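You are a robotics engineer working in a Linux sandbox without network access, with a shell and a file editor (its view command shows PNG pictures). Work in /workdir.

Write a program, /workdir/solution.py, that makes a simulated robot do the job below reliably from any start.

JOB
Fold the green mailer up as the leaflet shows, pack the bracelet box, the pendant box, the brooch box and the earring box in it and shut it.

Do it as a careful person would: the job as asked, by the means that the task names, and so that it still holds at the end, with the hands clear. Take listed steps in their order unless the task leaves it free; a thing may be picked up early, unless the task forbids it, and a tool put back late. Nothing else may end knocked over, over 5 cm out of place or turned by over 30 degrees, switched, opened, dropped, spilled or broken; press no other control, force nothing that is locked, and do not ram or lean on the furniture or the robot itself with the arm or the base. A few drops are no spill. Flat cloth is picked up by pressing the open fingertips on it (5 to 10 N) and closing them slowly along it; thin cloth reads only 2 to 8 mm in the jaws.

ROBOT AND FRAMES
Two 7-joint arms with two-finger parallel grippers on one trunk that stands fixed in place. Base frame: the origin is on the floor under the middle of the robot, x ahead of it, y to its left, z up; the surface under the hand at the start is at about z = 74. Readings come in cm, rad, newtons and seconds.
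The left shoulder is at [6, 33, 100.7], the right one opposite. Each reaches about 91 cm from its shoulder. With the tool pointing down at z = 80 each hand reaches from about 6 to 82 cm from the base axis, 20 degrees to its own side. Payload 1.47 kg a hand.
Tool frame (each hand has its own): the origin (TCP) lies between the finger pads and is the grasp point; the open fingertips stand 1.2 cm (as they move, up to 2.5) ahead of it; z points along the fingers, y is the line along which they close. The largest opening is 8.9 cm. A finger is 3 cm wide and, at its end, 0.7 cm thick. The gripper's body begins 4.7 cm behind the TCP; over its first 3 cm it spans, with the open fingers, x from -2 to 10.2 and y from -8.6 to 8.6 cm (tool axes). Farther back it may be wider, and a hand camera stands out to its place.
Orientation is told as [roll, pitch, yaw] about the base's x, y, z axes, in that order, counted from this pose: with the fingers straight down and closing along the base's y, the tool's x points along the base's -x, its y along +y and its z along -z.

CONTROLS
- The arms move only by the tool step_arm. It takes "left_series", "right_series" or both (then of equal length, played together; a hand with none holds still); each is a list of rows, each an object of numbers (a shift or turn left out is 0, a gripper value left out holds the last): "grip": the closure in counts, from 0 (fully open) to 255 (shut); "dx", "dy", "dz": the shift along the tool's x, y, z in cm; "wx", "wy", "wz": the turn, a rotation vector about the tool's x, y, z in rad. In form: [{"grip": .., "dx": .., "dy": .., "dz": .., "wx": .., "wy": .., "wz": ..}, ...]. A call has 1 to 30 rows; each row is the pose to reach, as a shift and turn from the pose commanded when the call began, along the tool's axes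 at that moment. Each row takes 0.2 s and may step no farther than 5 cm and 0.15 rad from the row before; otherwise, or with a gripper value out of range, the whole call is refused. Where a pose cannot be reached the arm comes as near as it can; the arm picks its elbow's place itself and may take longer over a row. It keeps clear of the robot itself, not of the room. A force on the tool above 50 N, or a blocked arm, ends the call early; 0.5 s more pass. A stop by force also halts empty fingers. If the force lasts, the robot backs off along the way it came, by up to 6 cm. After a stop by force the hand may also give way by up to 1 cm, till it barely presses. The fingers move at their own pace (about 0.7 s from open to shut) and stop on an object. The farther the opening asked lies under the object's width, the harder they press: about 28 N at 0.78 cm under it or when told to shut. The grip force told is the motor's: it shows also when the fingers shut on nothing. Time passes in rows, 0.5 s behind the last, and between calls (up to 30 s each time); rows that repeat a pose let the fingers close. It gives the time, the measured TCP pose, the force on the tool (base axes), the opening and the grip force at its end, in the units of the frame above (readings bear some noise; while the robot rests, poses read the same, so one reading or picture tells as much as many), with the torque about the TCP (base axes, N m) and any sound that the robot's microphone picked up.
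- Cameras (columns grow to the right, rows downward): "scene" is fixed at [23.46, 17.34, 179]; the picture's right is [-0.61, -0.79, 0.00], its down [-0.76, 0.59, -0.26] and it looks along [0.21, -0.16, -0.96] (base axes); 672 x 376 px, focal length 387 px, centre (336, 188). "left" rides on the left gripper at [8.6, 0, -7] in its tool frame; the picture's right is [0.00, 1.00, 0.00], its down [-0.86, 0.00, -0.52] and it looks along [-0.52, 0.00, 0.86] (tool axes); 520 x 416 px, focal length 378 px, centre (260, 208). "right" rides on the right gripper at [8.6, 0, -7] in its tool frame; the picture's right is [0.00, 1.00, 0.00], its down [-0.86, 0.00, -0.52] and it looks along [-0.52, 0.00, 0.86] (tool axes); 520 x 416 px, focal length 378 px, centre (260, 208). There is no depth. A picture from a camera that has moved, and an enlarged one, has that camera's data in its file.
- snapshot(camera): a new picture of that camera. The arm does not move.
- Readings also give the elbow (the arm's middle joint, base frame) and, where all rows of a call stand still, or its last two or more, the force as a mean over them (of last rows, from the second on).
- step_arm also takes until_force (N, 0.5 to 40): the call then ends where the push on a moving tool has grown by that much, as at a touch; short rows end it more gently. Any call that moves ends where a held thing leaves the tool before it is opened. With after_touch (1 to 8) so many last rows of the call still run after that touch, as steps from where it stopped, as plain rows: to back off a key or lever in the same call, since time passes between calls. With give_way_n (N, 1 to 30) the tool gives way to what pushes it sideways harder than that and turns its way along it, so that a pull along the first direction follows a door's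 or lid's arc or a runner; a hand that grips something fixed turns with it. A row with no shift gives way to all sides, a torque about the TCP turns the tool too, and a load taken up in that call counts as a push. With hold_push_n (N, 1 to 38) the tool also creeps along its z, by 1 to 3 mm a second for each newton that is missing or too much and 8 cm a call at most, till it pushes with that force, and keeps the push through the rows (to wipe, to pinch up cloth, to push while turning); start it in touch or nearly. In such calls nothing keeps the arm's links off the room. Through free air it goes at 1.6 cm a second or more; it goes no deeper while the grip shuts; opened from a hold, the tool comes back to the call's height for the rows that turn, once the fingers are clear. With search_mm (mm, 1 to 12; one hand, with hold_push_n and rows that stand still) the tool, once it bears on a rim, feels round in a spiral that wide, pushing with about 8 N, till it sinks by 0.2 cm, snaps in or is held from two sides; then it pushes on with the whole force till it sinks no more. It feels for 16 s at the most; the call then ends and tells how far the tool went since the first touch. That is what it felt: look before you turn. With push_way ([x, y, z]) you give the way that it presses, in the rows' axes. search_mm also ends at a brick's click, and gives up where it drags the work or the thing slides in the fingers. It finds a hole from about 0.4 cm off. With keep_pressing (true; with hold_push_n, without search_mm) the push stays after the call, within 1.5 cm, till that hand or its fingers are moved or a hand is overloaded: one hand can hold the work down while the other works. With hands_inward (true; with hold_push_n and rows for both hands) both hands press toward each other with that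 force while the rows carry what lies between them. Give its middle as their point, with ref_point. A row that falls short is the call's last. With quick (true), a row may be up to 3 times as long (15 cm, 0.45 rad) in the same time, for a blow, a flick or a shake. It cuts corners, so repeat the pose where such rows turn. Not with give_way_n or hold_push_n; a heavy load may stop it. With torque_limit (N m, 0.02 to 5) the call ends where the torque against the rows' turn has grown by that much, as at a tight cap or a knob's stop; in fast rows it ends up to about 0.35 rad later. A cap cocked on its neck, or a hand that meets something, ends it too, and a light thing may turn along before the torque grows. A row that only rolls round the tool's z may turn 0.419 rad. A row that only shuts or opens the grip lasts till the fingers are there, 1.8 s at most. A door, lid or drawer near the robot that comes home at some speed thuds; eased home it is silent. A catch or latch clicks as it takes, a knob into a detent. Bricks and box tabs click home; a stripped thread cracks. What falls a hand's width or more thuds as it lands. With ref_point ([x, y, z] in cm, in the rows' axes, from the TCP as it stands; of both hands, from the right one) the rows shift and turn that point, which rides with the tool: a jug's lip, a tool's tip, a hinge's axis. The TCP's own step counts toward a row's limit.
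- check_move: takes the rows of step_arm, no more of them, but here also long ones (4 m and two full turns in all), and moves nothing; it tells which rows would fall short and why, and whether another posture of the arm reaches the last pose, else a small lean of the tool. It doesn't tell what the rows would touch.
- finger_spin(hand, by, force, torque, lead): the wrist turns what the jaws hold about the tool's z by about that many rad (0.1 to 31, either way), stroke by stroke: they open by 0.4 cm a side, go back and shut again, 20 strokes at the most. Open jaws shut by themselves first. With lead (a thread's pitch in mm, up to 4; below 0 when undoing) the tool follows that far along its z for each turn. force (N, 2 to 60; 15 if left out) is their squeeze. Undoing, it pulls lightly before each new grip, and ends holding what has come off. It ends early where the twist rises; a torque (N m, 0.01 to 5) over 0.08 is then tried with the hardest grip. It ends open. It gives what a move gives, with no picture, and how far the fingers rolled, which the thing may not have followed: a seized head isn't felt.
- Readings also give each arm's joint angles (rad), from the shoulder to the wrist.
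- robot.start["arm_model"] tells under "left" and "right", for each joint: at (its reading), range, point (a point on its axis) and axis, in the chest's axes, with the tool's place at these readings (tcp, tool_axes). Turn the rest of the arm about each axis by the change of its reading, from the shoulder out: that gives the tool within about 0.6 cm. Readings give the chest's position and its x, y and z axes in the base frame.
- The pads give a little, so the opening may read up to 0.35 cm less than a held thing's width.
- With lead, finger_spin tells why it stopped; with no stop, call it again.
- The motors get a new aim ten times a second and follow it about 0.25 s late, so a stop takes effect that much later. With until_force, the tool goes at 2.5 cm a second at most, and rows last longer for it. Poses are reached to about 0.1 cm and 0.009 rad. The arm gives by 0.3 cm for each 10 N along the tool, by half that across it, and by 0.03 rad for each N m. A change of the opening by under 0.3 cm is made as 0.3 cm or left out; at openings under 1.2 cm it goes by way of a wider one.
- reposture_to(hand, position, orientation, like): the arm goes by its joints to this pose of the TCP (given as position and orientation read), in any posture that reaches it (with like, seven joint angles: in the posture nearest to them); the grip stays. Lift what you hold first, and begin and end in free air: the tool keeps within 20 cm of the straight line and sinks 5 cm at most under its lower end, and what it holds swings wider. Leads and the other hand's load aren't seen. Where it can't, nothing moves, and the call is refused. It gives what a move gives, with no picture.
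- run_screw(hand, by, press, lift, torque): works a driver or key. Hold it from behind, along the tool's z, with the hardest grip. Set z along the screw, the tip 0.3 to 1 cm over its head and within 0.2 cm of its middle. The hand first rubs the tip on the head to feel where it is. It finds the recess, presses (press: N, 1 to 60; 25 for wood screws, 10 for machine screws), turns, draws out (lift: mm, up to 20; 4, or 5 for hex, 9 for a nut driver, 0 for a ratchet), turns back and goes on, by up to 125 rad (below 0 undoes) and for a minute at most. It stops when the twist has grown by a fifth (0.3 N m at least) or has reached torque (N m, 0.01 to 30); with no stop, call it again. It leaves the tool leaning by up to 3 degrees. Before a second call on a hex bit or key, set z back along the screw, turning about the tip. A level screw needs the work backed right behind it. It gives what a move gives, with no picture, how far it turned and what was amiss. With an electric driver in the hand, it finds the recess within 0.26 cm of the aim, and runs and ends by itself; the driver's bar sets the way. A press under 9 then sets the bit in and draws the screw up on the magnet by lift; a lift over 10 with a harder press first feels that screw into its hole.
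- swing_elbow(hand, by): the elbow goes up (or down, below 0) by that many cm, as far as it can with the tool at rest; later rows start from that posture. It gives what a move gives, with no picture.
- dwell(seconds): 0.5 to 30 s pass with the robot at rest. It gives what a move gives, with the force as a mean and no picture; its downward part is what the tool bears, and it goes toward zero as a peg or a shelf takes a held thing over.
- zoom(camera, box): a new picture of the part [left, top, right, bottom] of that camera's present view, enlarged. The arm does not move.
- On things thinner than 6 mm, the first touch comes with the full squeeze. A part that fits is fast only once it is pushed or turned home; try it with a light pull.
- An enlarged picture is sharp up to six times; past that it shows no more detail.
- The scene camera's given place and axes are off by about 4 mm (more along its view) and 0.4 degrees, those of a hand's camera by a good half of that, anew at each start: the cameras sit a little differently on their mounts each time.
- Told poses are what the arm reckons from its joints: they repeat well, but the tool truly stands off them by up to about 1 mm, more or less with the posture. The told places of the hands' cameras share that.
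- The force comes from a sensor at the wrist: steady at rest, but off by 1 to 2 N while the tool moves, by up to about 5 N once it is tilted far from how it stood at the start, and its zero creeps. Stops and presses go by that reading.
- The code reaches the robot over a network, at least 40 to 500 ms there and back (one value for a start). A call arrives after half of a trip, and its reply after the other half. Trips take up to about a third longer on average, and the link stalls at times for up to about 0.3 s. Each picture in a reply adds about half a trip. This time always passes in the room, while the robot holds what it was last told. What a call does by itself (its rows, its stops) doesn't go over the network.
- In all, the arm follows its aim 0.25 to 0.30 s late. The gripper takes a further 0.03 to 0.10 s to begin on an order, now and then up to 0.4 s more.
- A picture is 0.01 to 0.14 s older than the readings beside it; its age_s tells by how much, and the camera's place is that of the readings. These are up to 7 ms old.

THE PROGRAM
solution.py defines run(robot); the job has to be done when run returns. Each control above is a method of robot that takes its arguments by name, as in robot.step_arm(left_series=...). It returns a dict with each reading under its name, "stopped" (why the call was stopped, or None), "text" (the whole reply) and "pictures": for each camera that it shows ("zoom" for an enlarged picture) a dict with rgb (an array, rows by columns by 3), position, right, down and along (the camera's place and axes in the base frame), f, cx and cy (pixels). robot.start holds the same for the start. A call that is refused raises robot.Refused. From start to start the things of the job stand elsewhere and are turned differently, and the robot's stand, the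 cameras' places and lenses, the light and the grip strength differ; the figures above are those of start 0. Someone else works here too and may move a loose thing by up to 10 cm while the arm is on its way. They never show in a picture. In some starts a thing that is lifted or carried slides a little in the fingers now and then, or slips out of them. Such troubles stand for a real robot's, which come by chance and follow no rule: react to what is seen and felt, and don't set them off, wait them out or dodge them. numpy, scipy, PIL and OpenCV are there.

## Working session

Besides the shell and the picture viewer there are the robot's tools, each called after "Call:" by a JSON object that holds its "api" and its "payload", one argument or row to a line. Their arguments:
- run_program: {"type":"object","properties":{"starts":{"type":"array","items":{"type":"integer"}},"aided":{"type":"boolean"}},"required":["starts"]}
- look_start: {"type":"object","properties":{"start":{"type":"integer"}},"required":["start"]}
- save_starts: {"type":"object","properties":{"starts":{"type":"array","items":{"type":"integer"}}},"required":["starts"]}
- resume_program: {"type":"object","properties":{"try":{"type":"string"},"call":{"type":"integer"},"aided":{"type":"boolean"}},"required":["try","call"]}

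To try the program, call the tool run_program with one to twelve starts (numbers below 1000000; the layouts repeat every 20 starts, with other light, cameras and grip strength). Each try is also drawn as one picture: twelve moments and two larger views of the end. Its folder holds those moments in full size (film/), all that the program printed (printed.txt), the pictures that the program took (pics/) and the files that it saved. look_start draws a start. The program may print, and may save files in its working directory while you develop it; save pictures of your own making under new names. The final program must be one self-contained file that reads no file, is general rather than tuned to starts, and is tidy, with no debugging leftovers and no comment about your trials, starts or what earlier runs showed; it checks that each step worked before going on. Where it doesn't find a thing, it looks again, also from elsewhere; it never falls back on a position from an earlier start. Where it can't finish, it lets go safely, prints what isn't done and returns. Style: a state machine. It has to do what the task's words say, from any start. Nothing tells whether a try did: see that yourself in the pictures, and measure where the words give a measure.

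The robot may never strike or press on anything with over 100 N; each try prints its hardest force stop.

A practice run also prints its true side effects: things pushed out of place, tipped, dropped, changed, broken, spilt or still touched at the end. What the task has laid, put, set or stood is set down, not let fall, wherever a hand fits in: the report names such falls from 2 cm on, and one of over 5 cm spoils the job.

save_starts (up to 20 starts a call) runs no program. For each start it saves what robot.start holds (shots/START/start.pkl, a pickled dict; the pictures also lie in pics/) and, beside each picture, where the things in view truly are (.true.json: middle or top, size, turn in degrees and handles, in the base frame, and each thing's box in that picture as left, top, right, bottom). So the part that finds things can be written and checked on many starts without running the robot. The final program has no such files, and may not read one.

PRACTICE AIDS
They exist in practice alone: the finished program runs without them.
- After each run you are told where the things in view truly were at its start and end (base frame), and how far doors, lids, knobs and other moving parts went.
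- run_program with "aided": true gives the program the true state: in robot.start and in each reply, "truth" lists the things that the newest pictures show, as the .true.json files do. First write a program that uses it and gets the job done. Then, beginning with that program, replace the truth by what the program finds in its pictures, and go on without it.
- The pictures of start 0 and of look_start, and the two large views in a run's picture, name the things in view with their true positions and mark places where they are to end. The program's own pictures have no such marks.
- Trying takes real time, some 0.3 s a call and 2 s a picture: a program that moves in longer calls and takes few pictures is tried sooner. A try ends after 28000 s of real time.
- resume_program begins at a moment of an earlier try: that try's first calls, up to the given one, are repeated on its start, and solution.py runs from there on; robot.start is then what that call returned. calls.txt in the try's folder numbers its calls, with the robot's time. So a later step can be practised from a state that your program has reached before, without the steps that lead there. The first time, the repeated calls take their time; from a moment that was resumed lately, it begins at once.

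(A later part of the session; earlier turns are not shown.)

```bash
        self.mailer = self.mailer.placed(*goal.origin[:2], goal.yaw)

    # The back crease is broken in from the front: the base is swung up while the back wall is held flat.

    def swung(self, side, angle, radius, lean, grip=OPEN, finger=1, off=0.0):
        """The lifting hand at the front wall while the base is swung up by an angle."""
        place = (WALL_X - radius * cos(angle) + off * sin(angle), 3.5 * side, radius * sin(angle) + off * cos(angle))
        return self.mailer.pose(place, tilted(-lean, 0, 90 * self.roll), grip, pad_edge(grip, finger * self.roll))

    def carrying(self, mailer, side, base=0.0, wall=70.0):
        """The hand that holds the front wall, with the base swung up by an angle."""
        hinge = vec(WALL_X - 2 * WALL_X * cos(base), 3.5 * side, 0.15 + 0.3 * cos(base) + 2 * WALL_X * sin(base))
        return mailer.pose(hinge + 2.7 * vec(-cos(wall), 0, sin(wall)), tilted(wall - 90, 0, 90 * self.roll), SHUT)

    def swing_paths(self, option, goal):
        side, self.roll = option
        hold = self.mailer.pose((8.4, side, 0.6), tilted(0, -47 * side, 180), SHUT)
        rows = ((0, 18, 3.5), (36, 17, 3.5), (0, 17, 20), (70, 14, 20), (80, 14, 10))
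        carry = [self.carrying(self.mailer, side), self.carrying(goal, side), self.carrying(goal, side, wall=58)]
        return {HAND[-side]: [hold], HAND[side]: [self.swung(side, *row) for row in rows] + carry}

    def lift_edge(self, hand, first, last, force):
        """Takes the front edge up along its arc by the friction of a pad that is pushed against it."""
        outward, angles = -self.mailer.axes[:, 0], span(first, last, 32)
        for start, end in zip(angles, angles[1:]):
            pose, middle = self.rig.aims[hand], (start + end) / 2
            arc = [pose.moved(17.2 * (outward * (cos(a) - cos(start)) + UP * (sin(a) - sin(start))))
                   for a in span(start, end, 2.2)[1:]]
            self.rig.push(hand, force, -outward * cos(middle) - UP * sin(middle), arc)

    def lift_base(self, side):
        """Lifts the front edge far enough to leave it standing off the table."""
        rig, hand, inward = self.rig, HAND[side], self.mailer.axes[:, 0]
        rig.come(hand, self.swung(side, 0, 17.9, 3.5), 0.7)
        rig.go(hand, self.swung(side, 0, 17.9, 3.5, off=-0.08), step=0.3)
        rig.push(hand, 10, inward, rows=10)
        miss = self.local(hand, pad_edge(OPEN, self.roll))[0] + 11.52
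        if abs(miss) > 0.8:
            raise Trouble("the finger has missed the mailer's front edge")
        self.mailer = self.mailer.shifted(miss, 0)
        self.lift_edge(hand, 0, 32, 10)
        self.shift(hand, vec(-5, 0, 0))

    def scoop_front_wall(self, side):
        """Takes the raised edge on a pad, swings the base up and grips the front wall."""
        rig, hand, inward = self.rig, HAND[side], self.mailer.axes[:, 0]
        rig.go(hand, self.swung(side, 22, 21, 20), self.swung(side, 0, 18, 20, off=2.5))
        rig.go(hand, self.swung(side, 0, 17.8, 20, off=0.2), step=0.6)
        rig.push(hand, 4, inward, rows=12)
        self.lift_edge(hand, 7, 47, 4)
        rig.go(hand, self.swung(side, 55, 14.8, 20), self.swung(side, 63, 14.3, 20), self.swung(side, 70, 14, 20), step=1.2)
        rig.go(hand, *[self.swung(side, 70, 14, 20, grip) for grip in (50, 100, 150, 200, 230, SHUT)])
        self.pinch(hand, "the front wall")

    def lay_and_square(self, side, goal):
        """Lays the base down again, draws the mailer to its working place and lets go."""
        rig, hand = self.rig, HAND[side]
        rig.go(hand, *[self.carrying(self.mailer, side, a) for a in span(52, 0, 7)])
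        rig.go(hand, *[self.carrying(self.mailer.towards(goal, t), side) for t in span(0, 1, 0.07)])
        self.mailer = self.mailer.towards(goal, 1)
        rig.go(hand, self.carrying(goal, side, wall=58))
        rig.go(hand, *[goal.pose((-7.3 - 0.5 * k, 3.5 * side, 2.6 - 0.3 * k), tilted(-32, 0, 90 * self.roll), grip,
                                 pad_edge(grip, self.roll)) for k, grip in enumerate((230, 190, 150, 110, 70))])
        self.shift(hand, vec(-2.5, 0, -0.3), vec(-0.5, 0, 4))
        rig.retire(hand)

    def break_back_crease(self, goal):
        rig = self.rig
        option = rig.choose(SIDES_AND_ROLLS, lambda o: self.swing_paths(o, goal))
        side = option[0]
        self.hold_down(HAND[-side], self.swing_paths(option, goal)[HAND[-side]][0], 28)
        self.lift_base(side)
        self.scoop_front_wall(side)
        rig.go(HAND[side], *[self.swung(side, a, 14, 90 - a, SHUT, 0, 0.15) for a in (74, 78, 82, 76, 70)],
               *[self.carrying(self.mailer, side, a) for a in (64, 58)])
        self.let_up(HAND[-side])
        self.lay_and_square(side, goal)

    # A crease springs back by about 60 degrees, so the long walls are folded that far past upright.

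    def on_wall(self, end, y, angle, radius, back, left=0.0):
        """The shut hand with an edge of its tip on the outside of the front (-1) or back (1) wall."""
        place = (end * (WALL_X + radius * cos(angle) + 0.15 * sin(angle)), y, 0.15 + radius * sin(angle) - 0.15 * cos(angle))
        return self.mailer.pose(place, tilted(back, left, 90 * self.roll), SHUT, self.pressing_edge(end))

    def pressing_edge(self, end):
        return vec(0, end * self.roll * 0.7, tip_ahead(SHUT))

    def press_wall(self, hand, end, y, back, angle):
        """Presses a wall that is folded far over on, until its measured angle is the one asked."""
        rig, aim, reached = self.rig, 133.0, 133.0
        for _ in range(7):
            aim += min(10.0, angle - reached + 0.5)
            rig.go(hand, self.on_wall(end, y, aim, 5.1, back), step=0.3)
            x, _, z = self.local(hand, self.pressing_edge(end))
            reached = math.degrees(math.atan2(z - 0.15, end * x - WALL_X)) - 1.5
            if reached > angle - 0.7 or np.linalg.norm(rig.force(hand)) > 34:
                break
        rig.go(hand, *[self.on_wall(end, y, a, 5.1, back) for a in span(aim, 130, 5)])

    def on_flap(self, side):
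        return self.mailer.pose((0, 18.3 * side, CARD + 0.3), tilted(0, 14 * side, -90 * side), 20)

    def back_wall_path(self, option):
        """From behind the tuck flap's edge up and over, then down the lid to the back wall."""
        side, self.roll, lean = option

        def at(angle, radius):
            back, left = np.interp(angle, (60, 130), (-8, 8)), np.interp(angle, (50, 100), (lean * side, 0))
            return self.on_wall(1, -2.0 * side, angle, radius, back, left).moved(UP * np.interp(angle, (25, 60, 68), (-2.3, -1.3, 0)))
        start = min(self.mailer.folds["back"], 60)
        path = [at(start, 23.8).moved(UP * -1.3)]
        path += [at(a, np.interp(a, (60, 68, 90), (22.2, 20.6, 19.5))) for a in span(start + 5, 133, 6)]
        return path + [at(133, r) for r in (15, 10, 5.1)]

    def raise_back_wall(self, angle):
        rig = self.rig
        option = rig.choose([(*o, lean) for lean in (0, 20, 38) for o in SIDES_AND_ROLLS],
                            lambda o: {HAND[-o[0]]: [self.on_flap(-o[0])], HAND[o[0]]: self.back_wall_path(o)[::3]})
        side, hand, path = option[0], HAND[option[0]], self.back_wall_path(option)
        self.hold_down(HAND[-side], self.on_flap(-side), 33)
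        rig.come(hand, path[0])
        rig.go(hand, path[0], step=1.5)
        rig.go(hand, *path[1:-3])
        rig.go(hand, *path[-3:], step=2.5)
        self.press_wall(hand, 1, -2.0 * side, 8, angle)
        rig.go(hand, *path[:-16:-1])
        rig.retire(hand)
        self.let_up(HAND[-side])

    def front_wall_path(self, option):
        side, self.roll = option

        def at(angle, radius=5.1):
            return self.on_wall(-1, -3.5 * side, angle, radius, np.interp(angle, (40, 110), (-32, -18)))
        return [at(10, 8.5)] + [at(a) for a in span(14, 133, 8)]

    def raise_front_wall(self, angle):
        rig = self.rig
        option = rig.choose(SIDES_AND_ROLLS,
                            lambda o: {HAND[-o[0]]: [self.on_flap(-o[0])], HAND[o[0]]: self.front_wall_path(o)[::4]})
        side, hand, path = option[0], HAND[option[0]], self.front_wall_path(option)
        self.hold_down(HAND[-side], self.on_flap(-side), 33)
        rig.come(hand, path[0])
        rig.go(hand, *path, step=1.5)
        self.press_wall(hand, -1, -3.5 * side, -18, angle)
        rig.go(hand, *path[:-9:-1])
        self.shift(hand, vec(-1.5, 0, 0))
        rig.retire(hand)
        self.let_up(HAND[-side])

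    def on_front_wall(self, mailer, option, z, width):
        (side, roll), lean = option, self.mailer.folds["front"] - 90
        return mailer.pose((-WALL_X + z * sin(lean), 3.5 * side, z), tilted(lean, 0, 90 * roll), grip_for(width))

    def slide_to(self, goal):
        """Draws the mailer to another place by its upright front wall."""
        rig = self.rig
        option = rig.choose(SIDES_AND_ROLLS, lambda o: {HAND[o[0]]: [self.on_front_wall(m, o, 4, 4) for m in (self.mailer, goal)]})
        hand = HAND[option[0]]
        self.come_first(hand, self.on_front_wall(self.mailer, option, 8, 4), 1)
        rig.go(hand, *[self.on_front_wall(self.mailer, option, 4, width) for width in (4, 2, 1)], step=1.5)
        self.pinch(hand, "the front wall")
        self.draw_to(hand, goal)
        rig.grip(hand, grip_for(3))
        rig.go(hand, self.on_front_wall(goal, option, 8, 3), step=1.5)
        rig.retire(hand)

    # The ears are pushed at their feet, where the push does not bend the wall that they hang on.

    def on_base(self, side):
        """The shut hand of one side with its tip on the base."""
        return self.mailer.pose((-0.7, 3.0 * side, CARD + 0.25), tilted(-4, 14 * side), SHUT)

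    def ear_path(self, end, side):
        def at(a):
            radius = np.interp(a, (30, 90), (4.2, 4.8)) if a <= 90 else 1.9 / sin(a)
            x = WALL_X - radius * sin(a) + 0.15 * cos(a) + (1.45 if a <= 90 else -1.45)
            y = 9.49 + radius * cos(a) + 0.15 * sin(a) + 0.33
            back = np.interp(a, (60, 140), (0, -12)) if end > 0 else 0
            return self.mailer.pose((end * x, side * y, 1.15 - back / 40), tilted(back, 50 * side), SHUT)
        outward = self.mailer.axes[:, 1] * side
        return [at(-40).moved(outward * 4), at(-40)] + [at(a) for a in (*span(-25, 90, 12), *span(110, 150, 10))]

    def fold_ears(self, side):
        rig, hand, outward = self.rig, HAND[side], self.mailer.axes[:, 1] * side
        hold, paths = self.on_base(-side), [self.ear_path(end, side) for end in (-1, 1)]
        rig.choose([0], lambda _: {HAND[-side]: [hold], hand: paths[0][::5] + paths[1][::5]})
        self.hold_down(HAND[-side], hold, 30, 8)
        rig.come(hand, paths[0][0])
        for path in paths:
            rig.go(hand, path[0].moved(UP * 2), *path[:13], step=1.5)
            rig.go(hand, *path[13:], step=1.0)
            rig.go(hand, path[12], path[12].moved(outward * 8 + UP * 2), step=2.0)
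        rig.retire(hand)
        self.let_up(HAND[-side])

    # A side flap is lifted, stood up and rolled over by the inner finger; the outer finger then backs the wall.

    def at_flap(self, side, y, z, lean, width=8.9, back=0.0, finger=1, x=-0.3):
        """The hand at a side flap, placed by the pad of its outer (1) or inner (-1) finger."""
        grip = grip_for(width)
        return self.mailer.pose((x, y * side, z), tilted(back, lean * side), grip, pad_edge(grip, finger * side))

    def raising_path(self, side):
        """From under the flap's edge to the top of the upright outer wall."""
        path = [self.at_flap(side, y, z, 25, x=0) for y, z in ((21.3, 0.5), (21.1, 1.6), (20.5, 2.7), (19.5, 3.7), (18.2, 4.8))]
        return path + [self.at_flap(side, WALL_Y + r * cos(a), 0.15 + r * sin(a), 25, 8.9, -a / 11) for a, r in
                       ((40, 9.0), (52, 8.5), (62, 8.1), (72, 7.8), (81, 7.5), (89, 7.25))]

    def rolling_path(self, side):
        """The outer finger pushes the flap over; the inner one then takes its place and curls it down."""
        over = ((9.2, 7.3, 25, 8.9), (8.3, 7.2, 23, 8.2), (7.4, 7.0, 21, 6.5), (6.6, 6.8, 19, 4.5), (5.8, 6.9, 16, 2.5),
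                (5.8, 6.9, 16, 0), (5.6, 6.9, -5, 0))
        down = ((84, 3.8, 15, 6.0), (86, 3.8, 15, 4.7), (96, 3.8, 12, 4.6), (111, 3.8, 8, 4.4), (127, 4.1, 3, 4.1),
                (142, 4.7, 0, 3.7), (151, 5.4, 0, 3.4), (158, 5.8, 0, 3.0))
        return ([self.at_flap(side, *row, -8) for row in over] + [self.at_flap(side, 5.5, 7.0, -5, w, -8, -1) for w in (2, 4, 6)]
                + [self.at_flap(side, 9.3 - r * sin(a), 6.3 + r * cos(a), lean, w, -8, -1) for a, r, lean, w in down])

    def on_side_wall(self, side, y, z, width, x=-0.3):
        return self.mailer.pose((x, side * y, z), tilted(-8), grip_for(width))

    def pinch_ears(self, side):
        """Takes both ears of one side by their tips; pressed down, they draw the long walls upright."""
        rig, hand = self.rig, HAND[side]
        self.come_first(hand, self.on_side_wall(side, 9.6, 7.5, 3.6, 0), 1)
        rig.go(hand, *[self.on_side_wall(side, y, 1.55, w, 0.25) for y, w in ((9.6, 3.6), (9.6, 2.4), (9.5, 1.2), (9.45, 0))], step=1.5)
        self.pinch(hand, "the ears")

    def let_go_side(self, side, width):
        self.rig.grip(HAND[side], grip_for(width))
        self.shift(HAND[side], UP * 8)
        self.rig.retire(HAND[side])

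    def raise_flap(self, side):
        """If the flap lies flat, the hand on the far side lifts the mailer, so that a pad gets under its edge."""
        rig, hand, outward = self.rig, HAND[side], self.mailer.axes[:, 1] * side
        path = self.raising_path(side)
        if self.mailer.folds["outer", side] < 15:
            rig.come(hand, path[0].moved(outward * 2), 1.0)
            rig.move({hand: [path[0].moved(outward * 2)], HAND[-side]: [rig.aims[HAND[-side]].moved(UP * 1.9)]}, step=0.5)
            rig.go(hand, path[0], step=0.7)
            rig.shift(HAND[-side], UP * -1.9, step=0.6)
        else:
            rig.come(hand, path[1].moved(outward * 1.5))
            rig.go(hand, path[1].moved(outward * 1.5), step=1.5)
        rig.go(hand, *path[1:], step=1.0)

    def roll_side(self, side):
        """Rolls the flap down inside, squeezes the double wall and presses its tabs home; True if they click."""
        rig, hand = self.rig, HAND[side]
        rig.go(hand, *self.rolling_path(side), step=1.0)
        rig.go(hand, *[self.on_side_wall(side, *row) for row in ((8.95, 0.8, 2.2), (9.3, 0.9, 1.5), (9.5, 1.05, 0), (9.5, 1.1, 0))], step=0.5)
        self.pinch(hand, "the side wall", 0.6, 1.4)
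        rig.grip(hand, grip_for(3))
        rig.go(hand, *[self.on_side_wall(side, 9.5, z, width) for z, width in ((7.6, 3), (7.6, 0), (7.1, 0))], step=1.5)
        rig.push(hand, 18, -UP)
        clicked = rig.heard("click")
        rig.go(hand, self.on_side_wall(side, 9.5, 7.8, 0), step=1)
        rig.retire(hand)
        return clicked

    def loosen_flap(self, side):
        """Stands a flap up and lets it sink back; once the other side is finished, the ears would hold it flat."""
        rig, hand = self.rig, HAND[side]
        rig.choose([0], lambda _: {HAND[-side]: [self.on_side_wall(-side, 10, 2, 0)], hand: self.raising_path(side)[::3]})
        self.pinch_ears(-side)
        self.raise_flap(side)
        rig.go(hand, *self.raising_path(side)[:3:-1])
        self.shift(hand, vec(0, 2 * side, 0), UP * 8)
        rig.retire(hand)
        self.let_go_side(-side, 3.6)

    def fold_side(self, side, goal):
        """The far hand takes its ears or its finished wall, draws the mailer to a place and holds it there."""
        rig, holder, finished = self.rig, HAND[-side], self.mailer.folds["top", -side] > 70
        hold = self.on_side_wall(-side, 10, 2, 0)
        rig.choose([0], lambda _: {holder: [hold, hold.moved(goal.origin - self.mailer.origin)]})
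        if finished:
            self.come_first(holder, self.on_side_wall(-side, 9.5, 7.6, 4), 1)
            rig.go(holder, *[self.on_side_wall(-side, 9.5, 2.6, width) for width in (4, 2)], step=1.5)
            self.pinch(holder, "the side wall", 0.6, 1.4)
        else:
            self.pinch_ears(-side)
        self.draw_to(holder, goal)
        rig.choose([0], lambda _: {HAND[side]: self.raising_path(side)[::3] + self.rolling_path(side)[::4]})
        self.raise_flap(side)
        rig.push(holder, 15 if finished else 20, -UP, rows=8 if finished else 20, keep_pressing=True)
        clicked = self.roll_side(side)
        self.let_go_side(-side, 3.4)
        return clicked
E
cat > src/p5_lid.py <<'E'

    # The lid stands upright on the back wall; its wings are pushed round like the ears.

    def on_front_corner(self, side, z=3.2, width=0.0):
        return self.mailer.pose((-2.7 + (3.2 - z) * 0.27, side * 9.5, z), tilted(-15), grip_for(width))

    def clamp_tray(self, side):
        rig, hand = self.rig, HAND[side]
        self.come_first(hand, self.on_front_corner(side, 7, 3.2), 1)
        rig.go(hand, *[self.on_front_corner(side, z, width) for z, width in ((7, 3.2), (3.2, 3.2), (3.2, 2))], step=1.5)
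        self.pinch(hand, "the side wall", 0.6, 1.4)
        rig.shift(hand, UP * -0.2)

    def free_tray(self, side):
        rig, hand = self.rig, HAND[side]
        rig.grip(hand, grip_for(3.0))
        rig.go(hand, self.on_front_corner(side, 8, 3.0), step=1.5)
        rig.retire(hand)

    def wing_path(self, side):
        outward = self.mailer.axes[:, 1] * side
        places = [(9.6, 12.6), (7.3, 12.6), (5.5, 12.6), (4.0, 12.2), (2.9, 11.4), (2.2, 10.3), (2.1, 9.0), (2.2, 7.8),
                  (2.5, 6.6), (3.0, 5.4), (3.8, 4.6), (4.6, 4.6)]
        path = [self.mailer.pose((x, side * y, 12.0), rot_z(side * np.interp(y, (6, 11), (20, 0))) @ tilted(0, 70 * side, 180), SHUT)
                for x, y in places]
        return [path[0].moved(outward * 3)] + path

    def fold_wing(self, side):
        rig, hand, path = self.rig, HAND[side], self.wing_path(side)
        rig.choose([0], lambda _: {HAND[-side]: [self.on_front_corner(-side)], hand: path[::3]})
        self.clamp_tray(-side)
        rig.come(hand, path[0])
        rig.go(hand, *path, step=1.2)
        rig.go(hand, path[9], path[7], path[6].moved(self.mailer.axes[:, 1] * side * 7), step=2)
        rig.retire(hand)
        self.free_tray(-side)

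    # The tuck flap is broken in between the fingers, then held doubled over while the lid swings down.

    def at_tuck(self, side, lid, tuck, along, lean, width, finger=0, outward=0, y=4.5, roll=1):
        """The hand's tip (0), rear pad (1) or front pad (-1) on the tuck flap, or on the lid where along is below 0."""
        corner = vec(WALL_X - LID * sin(lid), y * side, LID_HINGE + LID * cos(lid))
        angle, grip = lid + (tuck if along > 0 else 0), grip_for(width)
        place = corner + along * vec(-sin(angle), 0, cos(angle)) + abs(finger) * CARD / 2 * vec(cos(angle), 0, sin(angle))
        return self.mailer.pose(place, tilted(-lean, outward * side, 90 * side * roll), grip, pad_edge(grip, -finger * side * roll))

    def break_tuck(self, side):
        rig, hand = self.rig, HAND[side]
        path = [self.at_tuck(side, -t / 8, t, 2.6, t * 7 / 8, 0, 0, 65, 5.2, -1) for t in span(0, 118, 7)]
        first = path[0].with_grip(grip_for(5))
        rig.choose([0], lambda _: {HAND[-side]: [self.on_front_corner(-side)], hand: path[::4]})
        self.clamp_tray(-side)
        rig.come(hand, first.moved(first.axes[:, 2] * -6), 1)
        rig.go(hand, first, first.with_grip(grip_for(2)), step=1.5)
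        self.pinch(hand, "the tuck flap")
        rig.go(hand, *path[1:])
        rig.go(hand, *path[:8:-1])
        rig.grip(hand, grip_for(3))
        rig.shift(hand, rig.aims[hand].axes[:, 2] * -11)
        rig.retire(hand)
        self.free_tray(-side)

    def doubling_path(self, side):
        return [self.at_tuck(side, 0, tuck, along, -15, width, -1) for tuck, along, width in
                ((45, 4.3, 5.5), (55, 4.2, 5.5), (65, 4.1, 5.5), (75, 4.0, 5.5), (85, 3.9, 5.5), (97, 3.7, 5.2),
                 (110, 3.5, 4.5), (122, 3.5, 3.9), (132, 3.5, 3.0), (134, 3.5, 2.75))]

    def shutting_path(self, side):
        path = [self.at_tuck(side, a, 134, -2.9, a - 15, 2.75, 1) for a in span(0, 68, 5)]
        path += [self.at_tuck(side, 68, 0, -2.9, lean, w, 1) for lean, w in ((40, 3.0), (27, 3.7), (15, 4.7), (8, 6))]
        return path + [self.at_tuck(side, a, 0, -2.9, 8, 6, 1) for a in span(72, 88, 4)]

    def shut_lid(self, side):
        rig, hand = self.rig, HAND[side]
        doubling, shutting = self.doubling_path(side), self.shutting_path(side)
        rig.choose([0], lambda _: {HAND[-side]: [self.on_front_corner(-side)], hand: doubling[::3]})
        self.clamp_tray(-side)
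        rig.come(hand, doubling[0])
        rig.go(hand, *doubling, step=1.0)
        self.free_tray(-side)
        for k in range(0, len(shutting), 2):
            rig.go(hand, *shutting[k:k + 2], step=1.0)
            if np.linalg.norm(rig.force(hand)) > 22:
                rig.go(hand, *shutting[k::-1])
                raise Trouble("the lid jams")
        self.press_lid(hand)

    def press_lid(self, hand):
        self.rig.push(hand, 10, -UP)
        self.let_up(hand)
E
cat > src/p6_pack.py <<'E'


# ----------------------------------------------------------------------------- moving the boxes

# Where each box goes in the tray, in the order of packing: the hand only fits near the tray's middle, and its fingers
# can close from front to back only above the floor. Place of the box's underside; turn of the hand in the tray;
# turns of the hand on the box (0: closing across its width); lean of the hand toward its camera.
Slot = collections.namedtuple("Slot", "place turns grips lean")
SLOTS = {
    "pendant box": Slot((2.75, 0, CARD), (tilted(),), (90, -90), 22),
    "earring box": Slot((-2.25, 3.4, CARD), (tilted(),), (0, 90, 180, -90), 0),
    "brooch box": Slot((-2.25, -3.15, CARD), (tilted(),), (90, -90), 0),
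    "bracelet box": Slot((-1.0, 0, CARD + Box.height), (tilted(-10, 0, 90), tilted(-10, 0, -90)), (0, 180), 0),
}
Grasp = collections.namedtuple("Grasp", "hand turn lean")
CARRY = 8.5


class Packer:
    """The moves that take the boxes about. They are carried low, and set down by touch."""

    def __init__(self, rig, sight):
        self.rig, self.sight, self.boxes, self.holder = rig, sight, {}, None

    @staticmethod
    def width(box, grasp):
        return box.size[0 if grasp.turn % 180 else 1]

    def on_box(self, box, grasp):
        """The hand as it holds a box."""
        depth = 0.6 if grasp.lean == 0 else 0.3 + 1.6 * abs(sin(grasp.lean))
        pose = box.pose((0, 0, depth), rot_z(grasp.turn) @ tilted(-grasp.lean), grip_for(self.width(box, grasp)))
        return pose.with_grip(grip_for(self.width(box, grasp) + 2.4))

    def approach(self, box, grasp):
        """From a pose within easy reach, by way of one that shows the box, down to it."""
        pose = self.on_box(box, grasp)
        hover = pose.moved(pose.axes[:, 2] * -8).with_grip(OPEN)
        reach = (hover.p - self.rig.arms[grasp.hand].points[1]) * (1, 1, 0)
        length = np.linalg.norm(reach)
        return [hover.moved(UP * 5 + reach * (np.clip(length, 34, 56) / length - 1)), hover, pose]

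    def crowding(self, box, path, mailer):
        """How much the hand along a path comes near anything but the bare table; 0 is not at all."""
        table, card = self.sight.table, mailer.points()
        others = table.under([other for other in self.boxes.values() if other and other.name != box.name], 0.4)
        behind = table.cells[..., 0] > table.free_stretch(14)[0] + 12
        worst = 0.0
        for pose in in_steps(path, 4, 0.4):
            points = hand_points(pose)
            low, lower = points[points[:, 2] < TABLE + 22], points[points[:, 2] < TABLE + 2.2]
            worst = max(worst, table.at(~table.free & behind, low).sum() / 60 + table.at(others | ~table.free, lower).sum() / 3
                        + 8 * max(0.0, 0.6 - hand_gap(pose, card[card[:, 2] > TABLE + 1])))
        return worst

    def choose(self, box, options, path_of, mailer, checked):
        """The option with the freest way that an arm can go. Only the first poses of a path are checked for room."""
        crowding = [self.crowding(box, path_of(option)[1:checked], mailer) for option in options]
        for least, most in ((-1, 0.2), (0.2, 1.0), (1.0, 2.5)):
            with contextlib.suppress(Trouble):
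                return self.rig.choose([o for o, c in zip(options, crowding) if least < c <= most],
                                       lambda o: {o[0].hand: path_of(o)})
        return None

    def pick(self, box, grasp):
        """Takes a box after a look at it from close by; gives it as it lay."""
        rig, hand = self.rig, grasp.hand
        high, hover, _ = self.approach(box, grasp)
        self.boxes[box.name] = None
        rig.come(hand, high, 0)
        rig.go(hand, hover, step=2.5)
        seen = self.sight.box_in(box.name, self.sight.views(hand))
        if seen is None:
            raise Trouble(f"the {box.name} is no longer where it was")
        seen = seen.placed(*seen.origin[:2], box.yaw + wrap(seen.yaw - box.yaw, 90 if box.size[0] == box.size[1] else 180))
        if np.linalg.norm(seen.origin - box.origin) > 2 or abs(seen.yaw - box.yaw) > 12:
            self.boxes[box.name] = seen
            raise Trouble(f"the {box.name} has moved")
        pose = self.on_box(seen, grasp)
        rig.go(hand, pose.moved(pose.axes[:, 2] * -2.5), step=1.5)
        if rig.go(hand, pose, step=0.5, until_force=7):
            raise Trouble(f"a finger has met something beside the {box.name}")
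        rig.grip(hand, SHUT)
        self.holder = hand
        self.check_hold(box, grasp)
        return seen

    def check_hold(self, box, grasp):
        if abs(self.rig.width(grasp.hand) - self.width(box, grasp) + 0.1) > 0.6:
            raise Trouble(f"the {box.name} is not properly in the fingers")

    def set_down(self, hand, pose):
        """Lowers the held box to a pose and lets go; it may touch a little sooner if it has slid in the fingers."""
        rig = self.rig
        touched = rig.go(hand, pose.moved(UP * -0.35), step=0.5, until_force=6)
        if touched and rig.pose(hand).p[2] > pose.p[2] + 1.3:
            raise Trouble("the box meets something on its way down")
        self.release()

    def release(self):
        hand, self.holder = self.holder, None
        self.rig.grip(hand, grip_for(self.rig.width(hand) + 0.9))

    def shifting_path(self, box, grasp, spot):
        start, end = (self.on_box(b, grasp).with_grip(SHUT) for b in (box, box.placed(*spot, box.yaw)))
        return [start.moved(UP * 5), end.moved(UP * 5), end.moved(UP * 1.8), end]

    def shift_box(self, box, spots, mailer):
        """Puts a box on the first of some spots on the table that a hand can take it to."""
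        rig = self.rig

        def path_of(option):
            return self.approach(box, option[0]) + self.shifting_path(box, *option)
        turns = [turn for turn in (0, 180, 90, -90) if self.width(box, Grasp(None, turn, 0)) < 7]
        for spot, leans in itertools.product(spots, ((0,), (25, -25))):
            hands = sorted(HANDS, key=lambda hand: -SIDE[hand] * box.origin[1])[:1 if abs(box.origin[1]) > 15 else 2]
            option = self.choose(box, [(Grasp(*grasp), spot) for grasp in itertools.product(hands, turns, leans)], path_of, mailer, None)
            if option:
                break
        else:
            raise Trouble(f"no hand can shift the {box.name}")
        grasp, hand = option[0], option[0].hand
        path = self.shifting_path(self.pick(box, grasp), *option)
        rig.go(hand, *path[:3], step=2.0)
        self.check_hold(box, grasp)
        self.set_down(hand, path[3])
        rig.shift(hand, UP * 6, step=2.0)
        rig.retire(hand)

    def packing_path(self, box, grasp, turn, mailer):
        """Up from the table, to the tray's side, round to the slot's turn, over the slot and down into it."""
        start, slot = self.on_box(box, grasp).with_grip(SHUT), SLOTS[box.name]
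        in_tray = mailer.axes @ turn @ rot_z(-grasp.turn) @ box.axes.T
        end = Pose(mailer.world(slot.place) + in_tray @ (start.p - box.origin), in_tray @ start.axes, SHUT)
        end = end.moved(UP * box.size[1] / 2 * math.sqrt(max(0.0, 1 - in_tray[2, 2] ** 2)))
        lifted, over = start.moved(UP * CARRY), Pose((*end.p[:2], start.p[2] + CARRY), end.axes, SHUT)
        beside = vec(*mailer.world((-2, 24 * SIDE[grasp.hand], 0))[:2], lifted.p[2])
        return [lifted, Pose(beside, lifted.axes, SHUT), Pose(beside, end.axes, SHUT), over, end]

    def slide_in_hand(self, box, grasp):
        """How far the held box, which lay as given, has slid in the fingers."""
        was, now = self.on_box(box, grasp), self.rig.pose(grasp.hand)
        turn = now.axes @ was.axes.T
        heading = turn @ box.axes[:, 0]
        due = Box(box.name, now.p + turn @ (box.origin - was.p), math.degrees(math.atan2(heading[1], heading[0])))
        views = self.sight.views(grasp.hand)
        seen = fit(due, views, shrinks=(8, 4))
        across = unit(now.axes[:, 0] * (1, 1, 0))
        slide = (seen.origin - due.origin) @ across
        if likeness(seen, views) < 0.5 or abs(slide) > 1.6:
            raise Trouble(f"the {box.name} hangs askew in the fingers")
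        return across * slide

    def pack_box(self, box, mailer):
        """Takes a box from the table to its slot; False if no hand can do that from where it lies."""
        rig, slot = self.rig, SLOTS[box.name]

        def path_of(option):
            return self.approach(box, option[0]) + self.packing_path(box, *option, mailer)
        hand = HAND[1 if box.origin[1] > mailer.origin[1] else -1]
        options = [(Grasp(hand, grip, slot.lean), turn) for grip in slot.grips for turn in slot.turns]
        option = self.choose(box, options, path_of, mailer, -2)
        if option is None:
            return False
        grasp = option[0]
        box = self.pick(box, grasp)
        lifted, arrived, turned, over, end = self.packing_path(box, *option, mailer)
        rig.go(hand, lifted, arrived, turned, step=2.5)
        self.check_hold(box, grasp)
        slide = self.slide_in_hand(box, grasp)
        self.sight.confirm(mailer)
        rig.go(hand, over.moved(-slide), step=2.5)
        self.check_hold(box, grasp)
        self.set_down(hand, end.moved(-slide))
        rig.shift(hand, UP * 7, step=1.5)
        rig.retire(hand)
        return True

    def put_back(self, mailer):
        """Sets a box that is still in the fingers down on the table."""
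        rig, hand = self.rig, self.holder
        rig.sync(hand)
        if rig.width(hand) > 1.2:
            pose = rig.aims[hand]
            x, y, _ = mailer.local(pose.p)
            if abs(y) < 20 and abs(x) < 12:
                lifted = Pose((*pose.p[:2], TABLE + CARRY + 3), pose.axes, SHUT)
                rig.go(hand, lifted, lifted.moved(mailer.axes[:, 1] * (24 * SIDE[hand] - y)), step=2.0)
            rig.shift(hand, UP * min(0.0, TABLE + 2.3 - rig.aims[hand].p[2]), step=0.5, until_force=6)
        self.release()
E
cat > src/p7_job.py <<'E'


# ----------------------------------------------------------------------------- the job

class State(enum.Enum):
    SURVEY = "find the mailer and the boxes"
    CLEAR = "clear the room for folding"
    BREAK_IN = "break in the long creases"
    BACK_WALL = "raise the back wall"
    FRONT_WALL = "raise the front wall"
    EARS = "fold the ears in"
    LOOSEN = "raise the side flaps"
    LEFT_WALL = "roll the left wall down"
    RIGHT_WALL = "roll the right wall down"
    PACK = "pack the boxes"
    TUCK = "fold the tuck flap"
    WINGS = "fold the lid's wings"
    SHUT = "shut the lid"
    DONE = "done"


TURNS_ALLOWED = collections.defaultdict(lambda: 6, {State.CLEAR: 14, State.PACK: 16, State.EARS: 8, State.WINGS: 8})
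LONG_WALLS = [("back",), ("front",), ("lid",)]


def flap(side):
    return tuple((part, side) for part in ("outer", "top", "inner"))


class Job:
    """The state machine. A state looks at what is there; it passes on if its work is done, else it acts and looks again."""

    def __init__(self, robot):
        self.robot, self.rig = robot, Rig(robot)
        self.sight = Sight(self.rig)
        self.folder, self.packer = Folder(self.rig, self.sight), Packer(self.rig, self.sight)
        self.turns, self.done = collections.Counter(), set()
        self.overfold = {"back": None, "front": None}
        self.flat_place = self.bench = None

    def run(self):
        state, settled = State.SURVEY, False
        while state is not State.DONE and self.turns[state] < TURNS_ALLOWED[state]:
            self.turns[state] += 1
            try:
                if not settled:
                    self.let_go()
                settled = False
                state = getattr(self, state.name.lower())()
                settled = True
            except (Trouble, self.robot.Refused) as trouble:
                print(f"Trying to {state.value}: {trouble}.")
        if state is not State.DONE:
            for _ in range(3):
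                with contextlib.suppress(Trouble, self.robot.Refused):
                    self.let_go()
            print("Not done:", "; ".join(s.value for s in list(State)[list(State).index(state):-1]) + ".")

    def let_go(self):
        """Frees both hands, the one that holds the mailer down last."""
        self.rig.planned = {}
        if self.packer.holder:
            self.packer.put_back(self.folder.mailer)
        for hand in sorted(HANDS, key=lambda hand: hand != self.rig.moved_last):
            self.rig.withdraw(hand)

    def look(self, groups):
        """Measures the mailer's place and some creases; gives the angles of all."""
        self.folder.mailer = self.sight.find_mailer(self.folder.mailer, groups)
        return self.folder.mailer.folds

    def assume(self, folds):
        """Notes the angles of creases that the cameras cannot measure."""
        self.folder.mailer = self.folder.mailer.folded(folds)

    def off_bench(self):
        mailer = self.folder.mailer
        return np.linalg.norm(mailer.origin - self.bench.origin) > 2.5 or abs(mailer.yaw) > 6

    def box(self, name):
        self.packer.boxes[name] = self.packer.boxes[name] or self.sight.find_box(name)
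        return self.packer.boxes[name]

    def spots(self, box, kept_clear, near):
        """Some places on the table with room for a box and the fingers, the nearest to a point first."""
        table, radius = self.sight.table, np.linalg.norm(box.size) / 2
        others = table.under([other for other in self.packer.boxes.values() if other and other.name != box.name], 0)
        reach = np.minimum(*[np.linalg.norm(table.cells - arm.points[1, :2], axis=2) for arm in self.rig.arms.values()])
        fitting = (table.room(table.free & ~others) > radius + 2) & (table.room(~kept_clear) > radius + 0.5) & (reach < 68)
        costs = np.linalg.norm(table.cells - near, axis=2) + 1.5 * np.abs(reach - np.clip(reach, 34, 56))
        spots = []
        for spot in table.cells[fitting][np.argsort(costs[fitting])]:
            if len(spots) < 5 and all(np.linalg.norm(spot - other) > 7 for other in spots):
                spots.append(spot)
        return spots

    def survey(self):
        self.folder.mailer, self.packer.boxes = self.sight.survey(1 + self.turns[State.SURVEY])
        near, far = self.sight.table.free_stretch(14)
        self.flat_place = Mailer(max(near + 9, min(max(44, near + 13), far - 31)), 0, 0)
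        self.bench = Mailer(max(44, near + 8), 0, 0)
        return State.CLEAR

    def folding_room(self):
        """The cells that the flat mailer and the low parts of the hands will sweep."""
        table, blank = self.sight.table, self.folder.mailer
        sweep = [a.towards(b, t) for a, b in ((blank, self.flat_place), (self.flat_place, self.bench)) for t in span(0, 1, 0.1)]
        fields = [place.world([(x, y, 0) for x, y in mirrored([(near, half), (far, half)])]) for place, near, far, half in
                  ((blank, -16, 0, 7), (self.flat_place, -18, 0, 7), (self.bench, -14, 14, 28))]
        return table.under(sweep, 1.0) | table.cover(fields)

    def clear(self):
        self.look([])
        room = self.folding_room()
        for box in [self.box(name) for name in BOX_SIZES]:
            if (self.sight.table.under([box], 0) & room).any():
                self.packer.shift_box(box, self.spots(box, room, box.origin[:2]), self.folder.mailer)
                return State.CLEAR
        return State.BREAK_IN

    def break_in(self):
        folds = self.look(LONG_WALLS)
        if folds["back"] > 15 and folds["front"] > 12:
            return State.BACK_WALL
        self.folder.break_back_crease(self.flat_place)
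        return State.BREAK_IN

    def next_overfold(self, wall):
        """How far to fold a long wall over: by as much more as it stands short of upright. None if it will do."""
        angle, last = self.look(LONG_WALLS)[wall], self.overfold[wall]
        if angle > 81:
            return None
        self.overfold[wall] = 149.0 if last is None or angle < 60 else min(162.0, last + 85 - angle)
        return self.overfold[wall]

    def back_wall(self):
        angle = self.next_overfold("back")
        if angle is None:
            return State.FRONT_WALL
        self.folder.raise_back_wall(angle)
        return State.BACK_WALL

    def front_wall(self):
        angle = self.next_overfold("front")
        if angle is None:
            return State.EARS
        self.folder.raise_front_wall(angle)
        return State.FRONT_WALL

    def ears(self):
        ears = {side: (("front ear", side), ("back ear", side)) for side in (1, -1)}
        self.look(LONG_WALLS)
        if self.off_bench():
            self.folder.slide_to(self.bench)
            return State.EARS
        for side in ears:
            if min(self.folder.mailer.folds[ear] for ear in ears[side]) < 40:
                self.folder.fold_ears(side)
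                self.assume(dict.fromkeys(ears[side], 75.0))
                return State.EARS
        return State.LOOSEN

    def loosen(self):
        if self.look([*LONG_WALLS, flap(-1)[:1], flap(-1)[1:]])["outer", -1] > 15:
            return State.LEFT_WALL
        if self.off_bench():
            self.folder.slide_to(self.bench)
        else:
            self.folder.loosen_flap(-1)
        return State.LOOSEN

    def side_wall(self, side, place):
        """True if the wall of one side is locked; else it is worked on."""
        folds = self.look([*LONG_WALLS, flap(side), flap(side)[:1], flap(side)[1:], flap(-side)[:1]])
        if ("clicked", side) in self.done and folds["outer", side] > 80:
            self.assume(dict.fromkeys([*flap(side), ("front ear", side), ("back ear", side)], 90.0))
            return True
        if self.folder.fold_side(side, place):
            self.done.add(("clicked", side))
            self.assume(dict.fromkeys(flap(side), 90.0))
        return False

    def left_wall(self):
        return State.RIGHT_WALL if self.side_wall(1, self.bench.shifted(0, -12)) else State.LEFT_WALL

    def right_wall(self):
        return State.PACK if self.side_wall(-1, self.bench) else State.RIGHT_WALL

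    def pack(self):
        self.look([("lid",)])
        mailer = self.folder.mailer
        self.done |= self.sight.packed_boxes(mailer)
        name = next((name for name in SLOTS if name not in self.done), None)
        if name is None:
            return State.TUCK
        if self.off_bench():
            self.folder.slide_to(self.bench)
        elif not self.packer.pack_box(self.box(name), mailer):
            box = self.box(name)
            near = mailer.world((-2, math.copysign(24, box.origin[1]), 0))[:2]
            self.packer.shift_box(box, self.spots(box, self.sight.table.under([mailer, box], 4), near), mailer)
        return State.PACK

    def tuck(self):
        if self.look([("lid",), ("tuck",)])["tuck"] > 45:
            return State.WINGS
        if self.off_bench():
            self.folder.slide_to(self.bench)
        else:
            self.folder.break_tuck(-1)
        return State.TUCK

    def wings(self):
        folds = self.look([("lid",), ("tuck",), (("wing", 1),), (("wing", -1),)])
        side = next((side for side in (-1, 1) if folds["wing", side] < 80), None)
        if side is None:
            return State.SHUT
        self.folder.fold_wing(side)
        return State.WINGS

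    def shut(self):
        folds = self.look([("lid",), ("tuck",)])
        if folds["lid"] > 86:
            return State.DONE
        self.folder.shut_lid(1)
        self.assume({"lid": 90.0, "tuck": 90.0, ("wing", 1): 90.0, ("wing", -1): 90.0})
        return State.SHUT


def run(robot):
    Job(robot).run()
E
sed -i 's/^import copy$/import contextlib\nimport copy\nimport enum/' src/p1_geometry.py
tail -c 1800 src/dev.py | head -c 10; grep -n "ARMS_SAVED=" src/dev.py | cut -c1-30; cat runs/059_start13/texts.txt | sed -n 1,24p | cut -c1-260; grep -h -i "click" runs/054_start13/texts.txt | head -3
```

```text
|{t['name'55:ARMS_SAVED={"left": {"at": 
time_s: 494.3
left_position: [50.17, 4.23, 101.0]
left_orientation: [0.26, 0.002, 1.571]
left_ft_force: [-0.9, 0.8, 0.4]
left_torque: [-0.12, -0.13, 0.02]
left_gripper_width: 0.0
left_grip_force: 22.8
left_joint angles: [0.248, 0.393, 0.347, 1.407, 0.014, 1.583, -0.986]
left_elbow: [20.8, 27.4, 125.9]
right_position: [40.7, -9.73, 79.5]
right_orientation: [0.002, -0.265, -0.002]
right_ft_force: [-1.8, 0.4, 2.4]
right_torque: [-0.05, -0.3, -0.04]
right_gripper_width: 0.96
right_grip_force: 28.4
right_joint angles: [0.237, 0.086, 0.34, 2.59, -0.613, 0.298, -1.995]
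right_elbow: [12.8, -29.61, 129.5]
chest position: [-0.0, -0.01, 100.71]
chest axes: [[1.0, -0.0002, 0.0001], [0.0002, 1.0, 0.0], [-0.0001, 0.0, 1.0]]
time_s: 495.3
left_position: [50.1, 4.39, 102.52]
left_orientation: [0.262, 0.0, 1.567]
left_ft_force: [-0.7, 0.6, 0.5]
left_torque: [-0.07, -0.12, 0.0]
heard: click, click
heard: click, click
```

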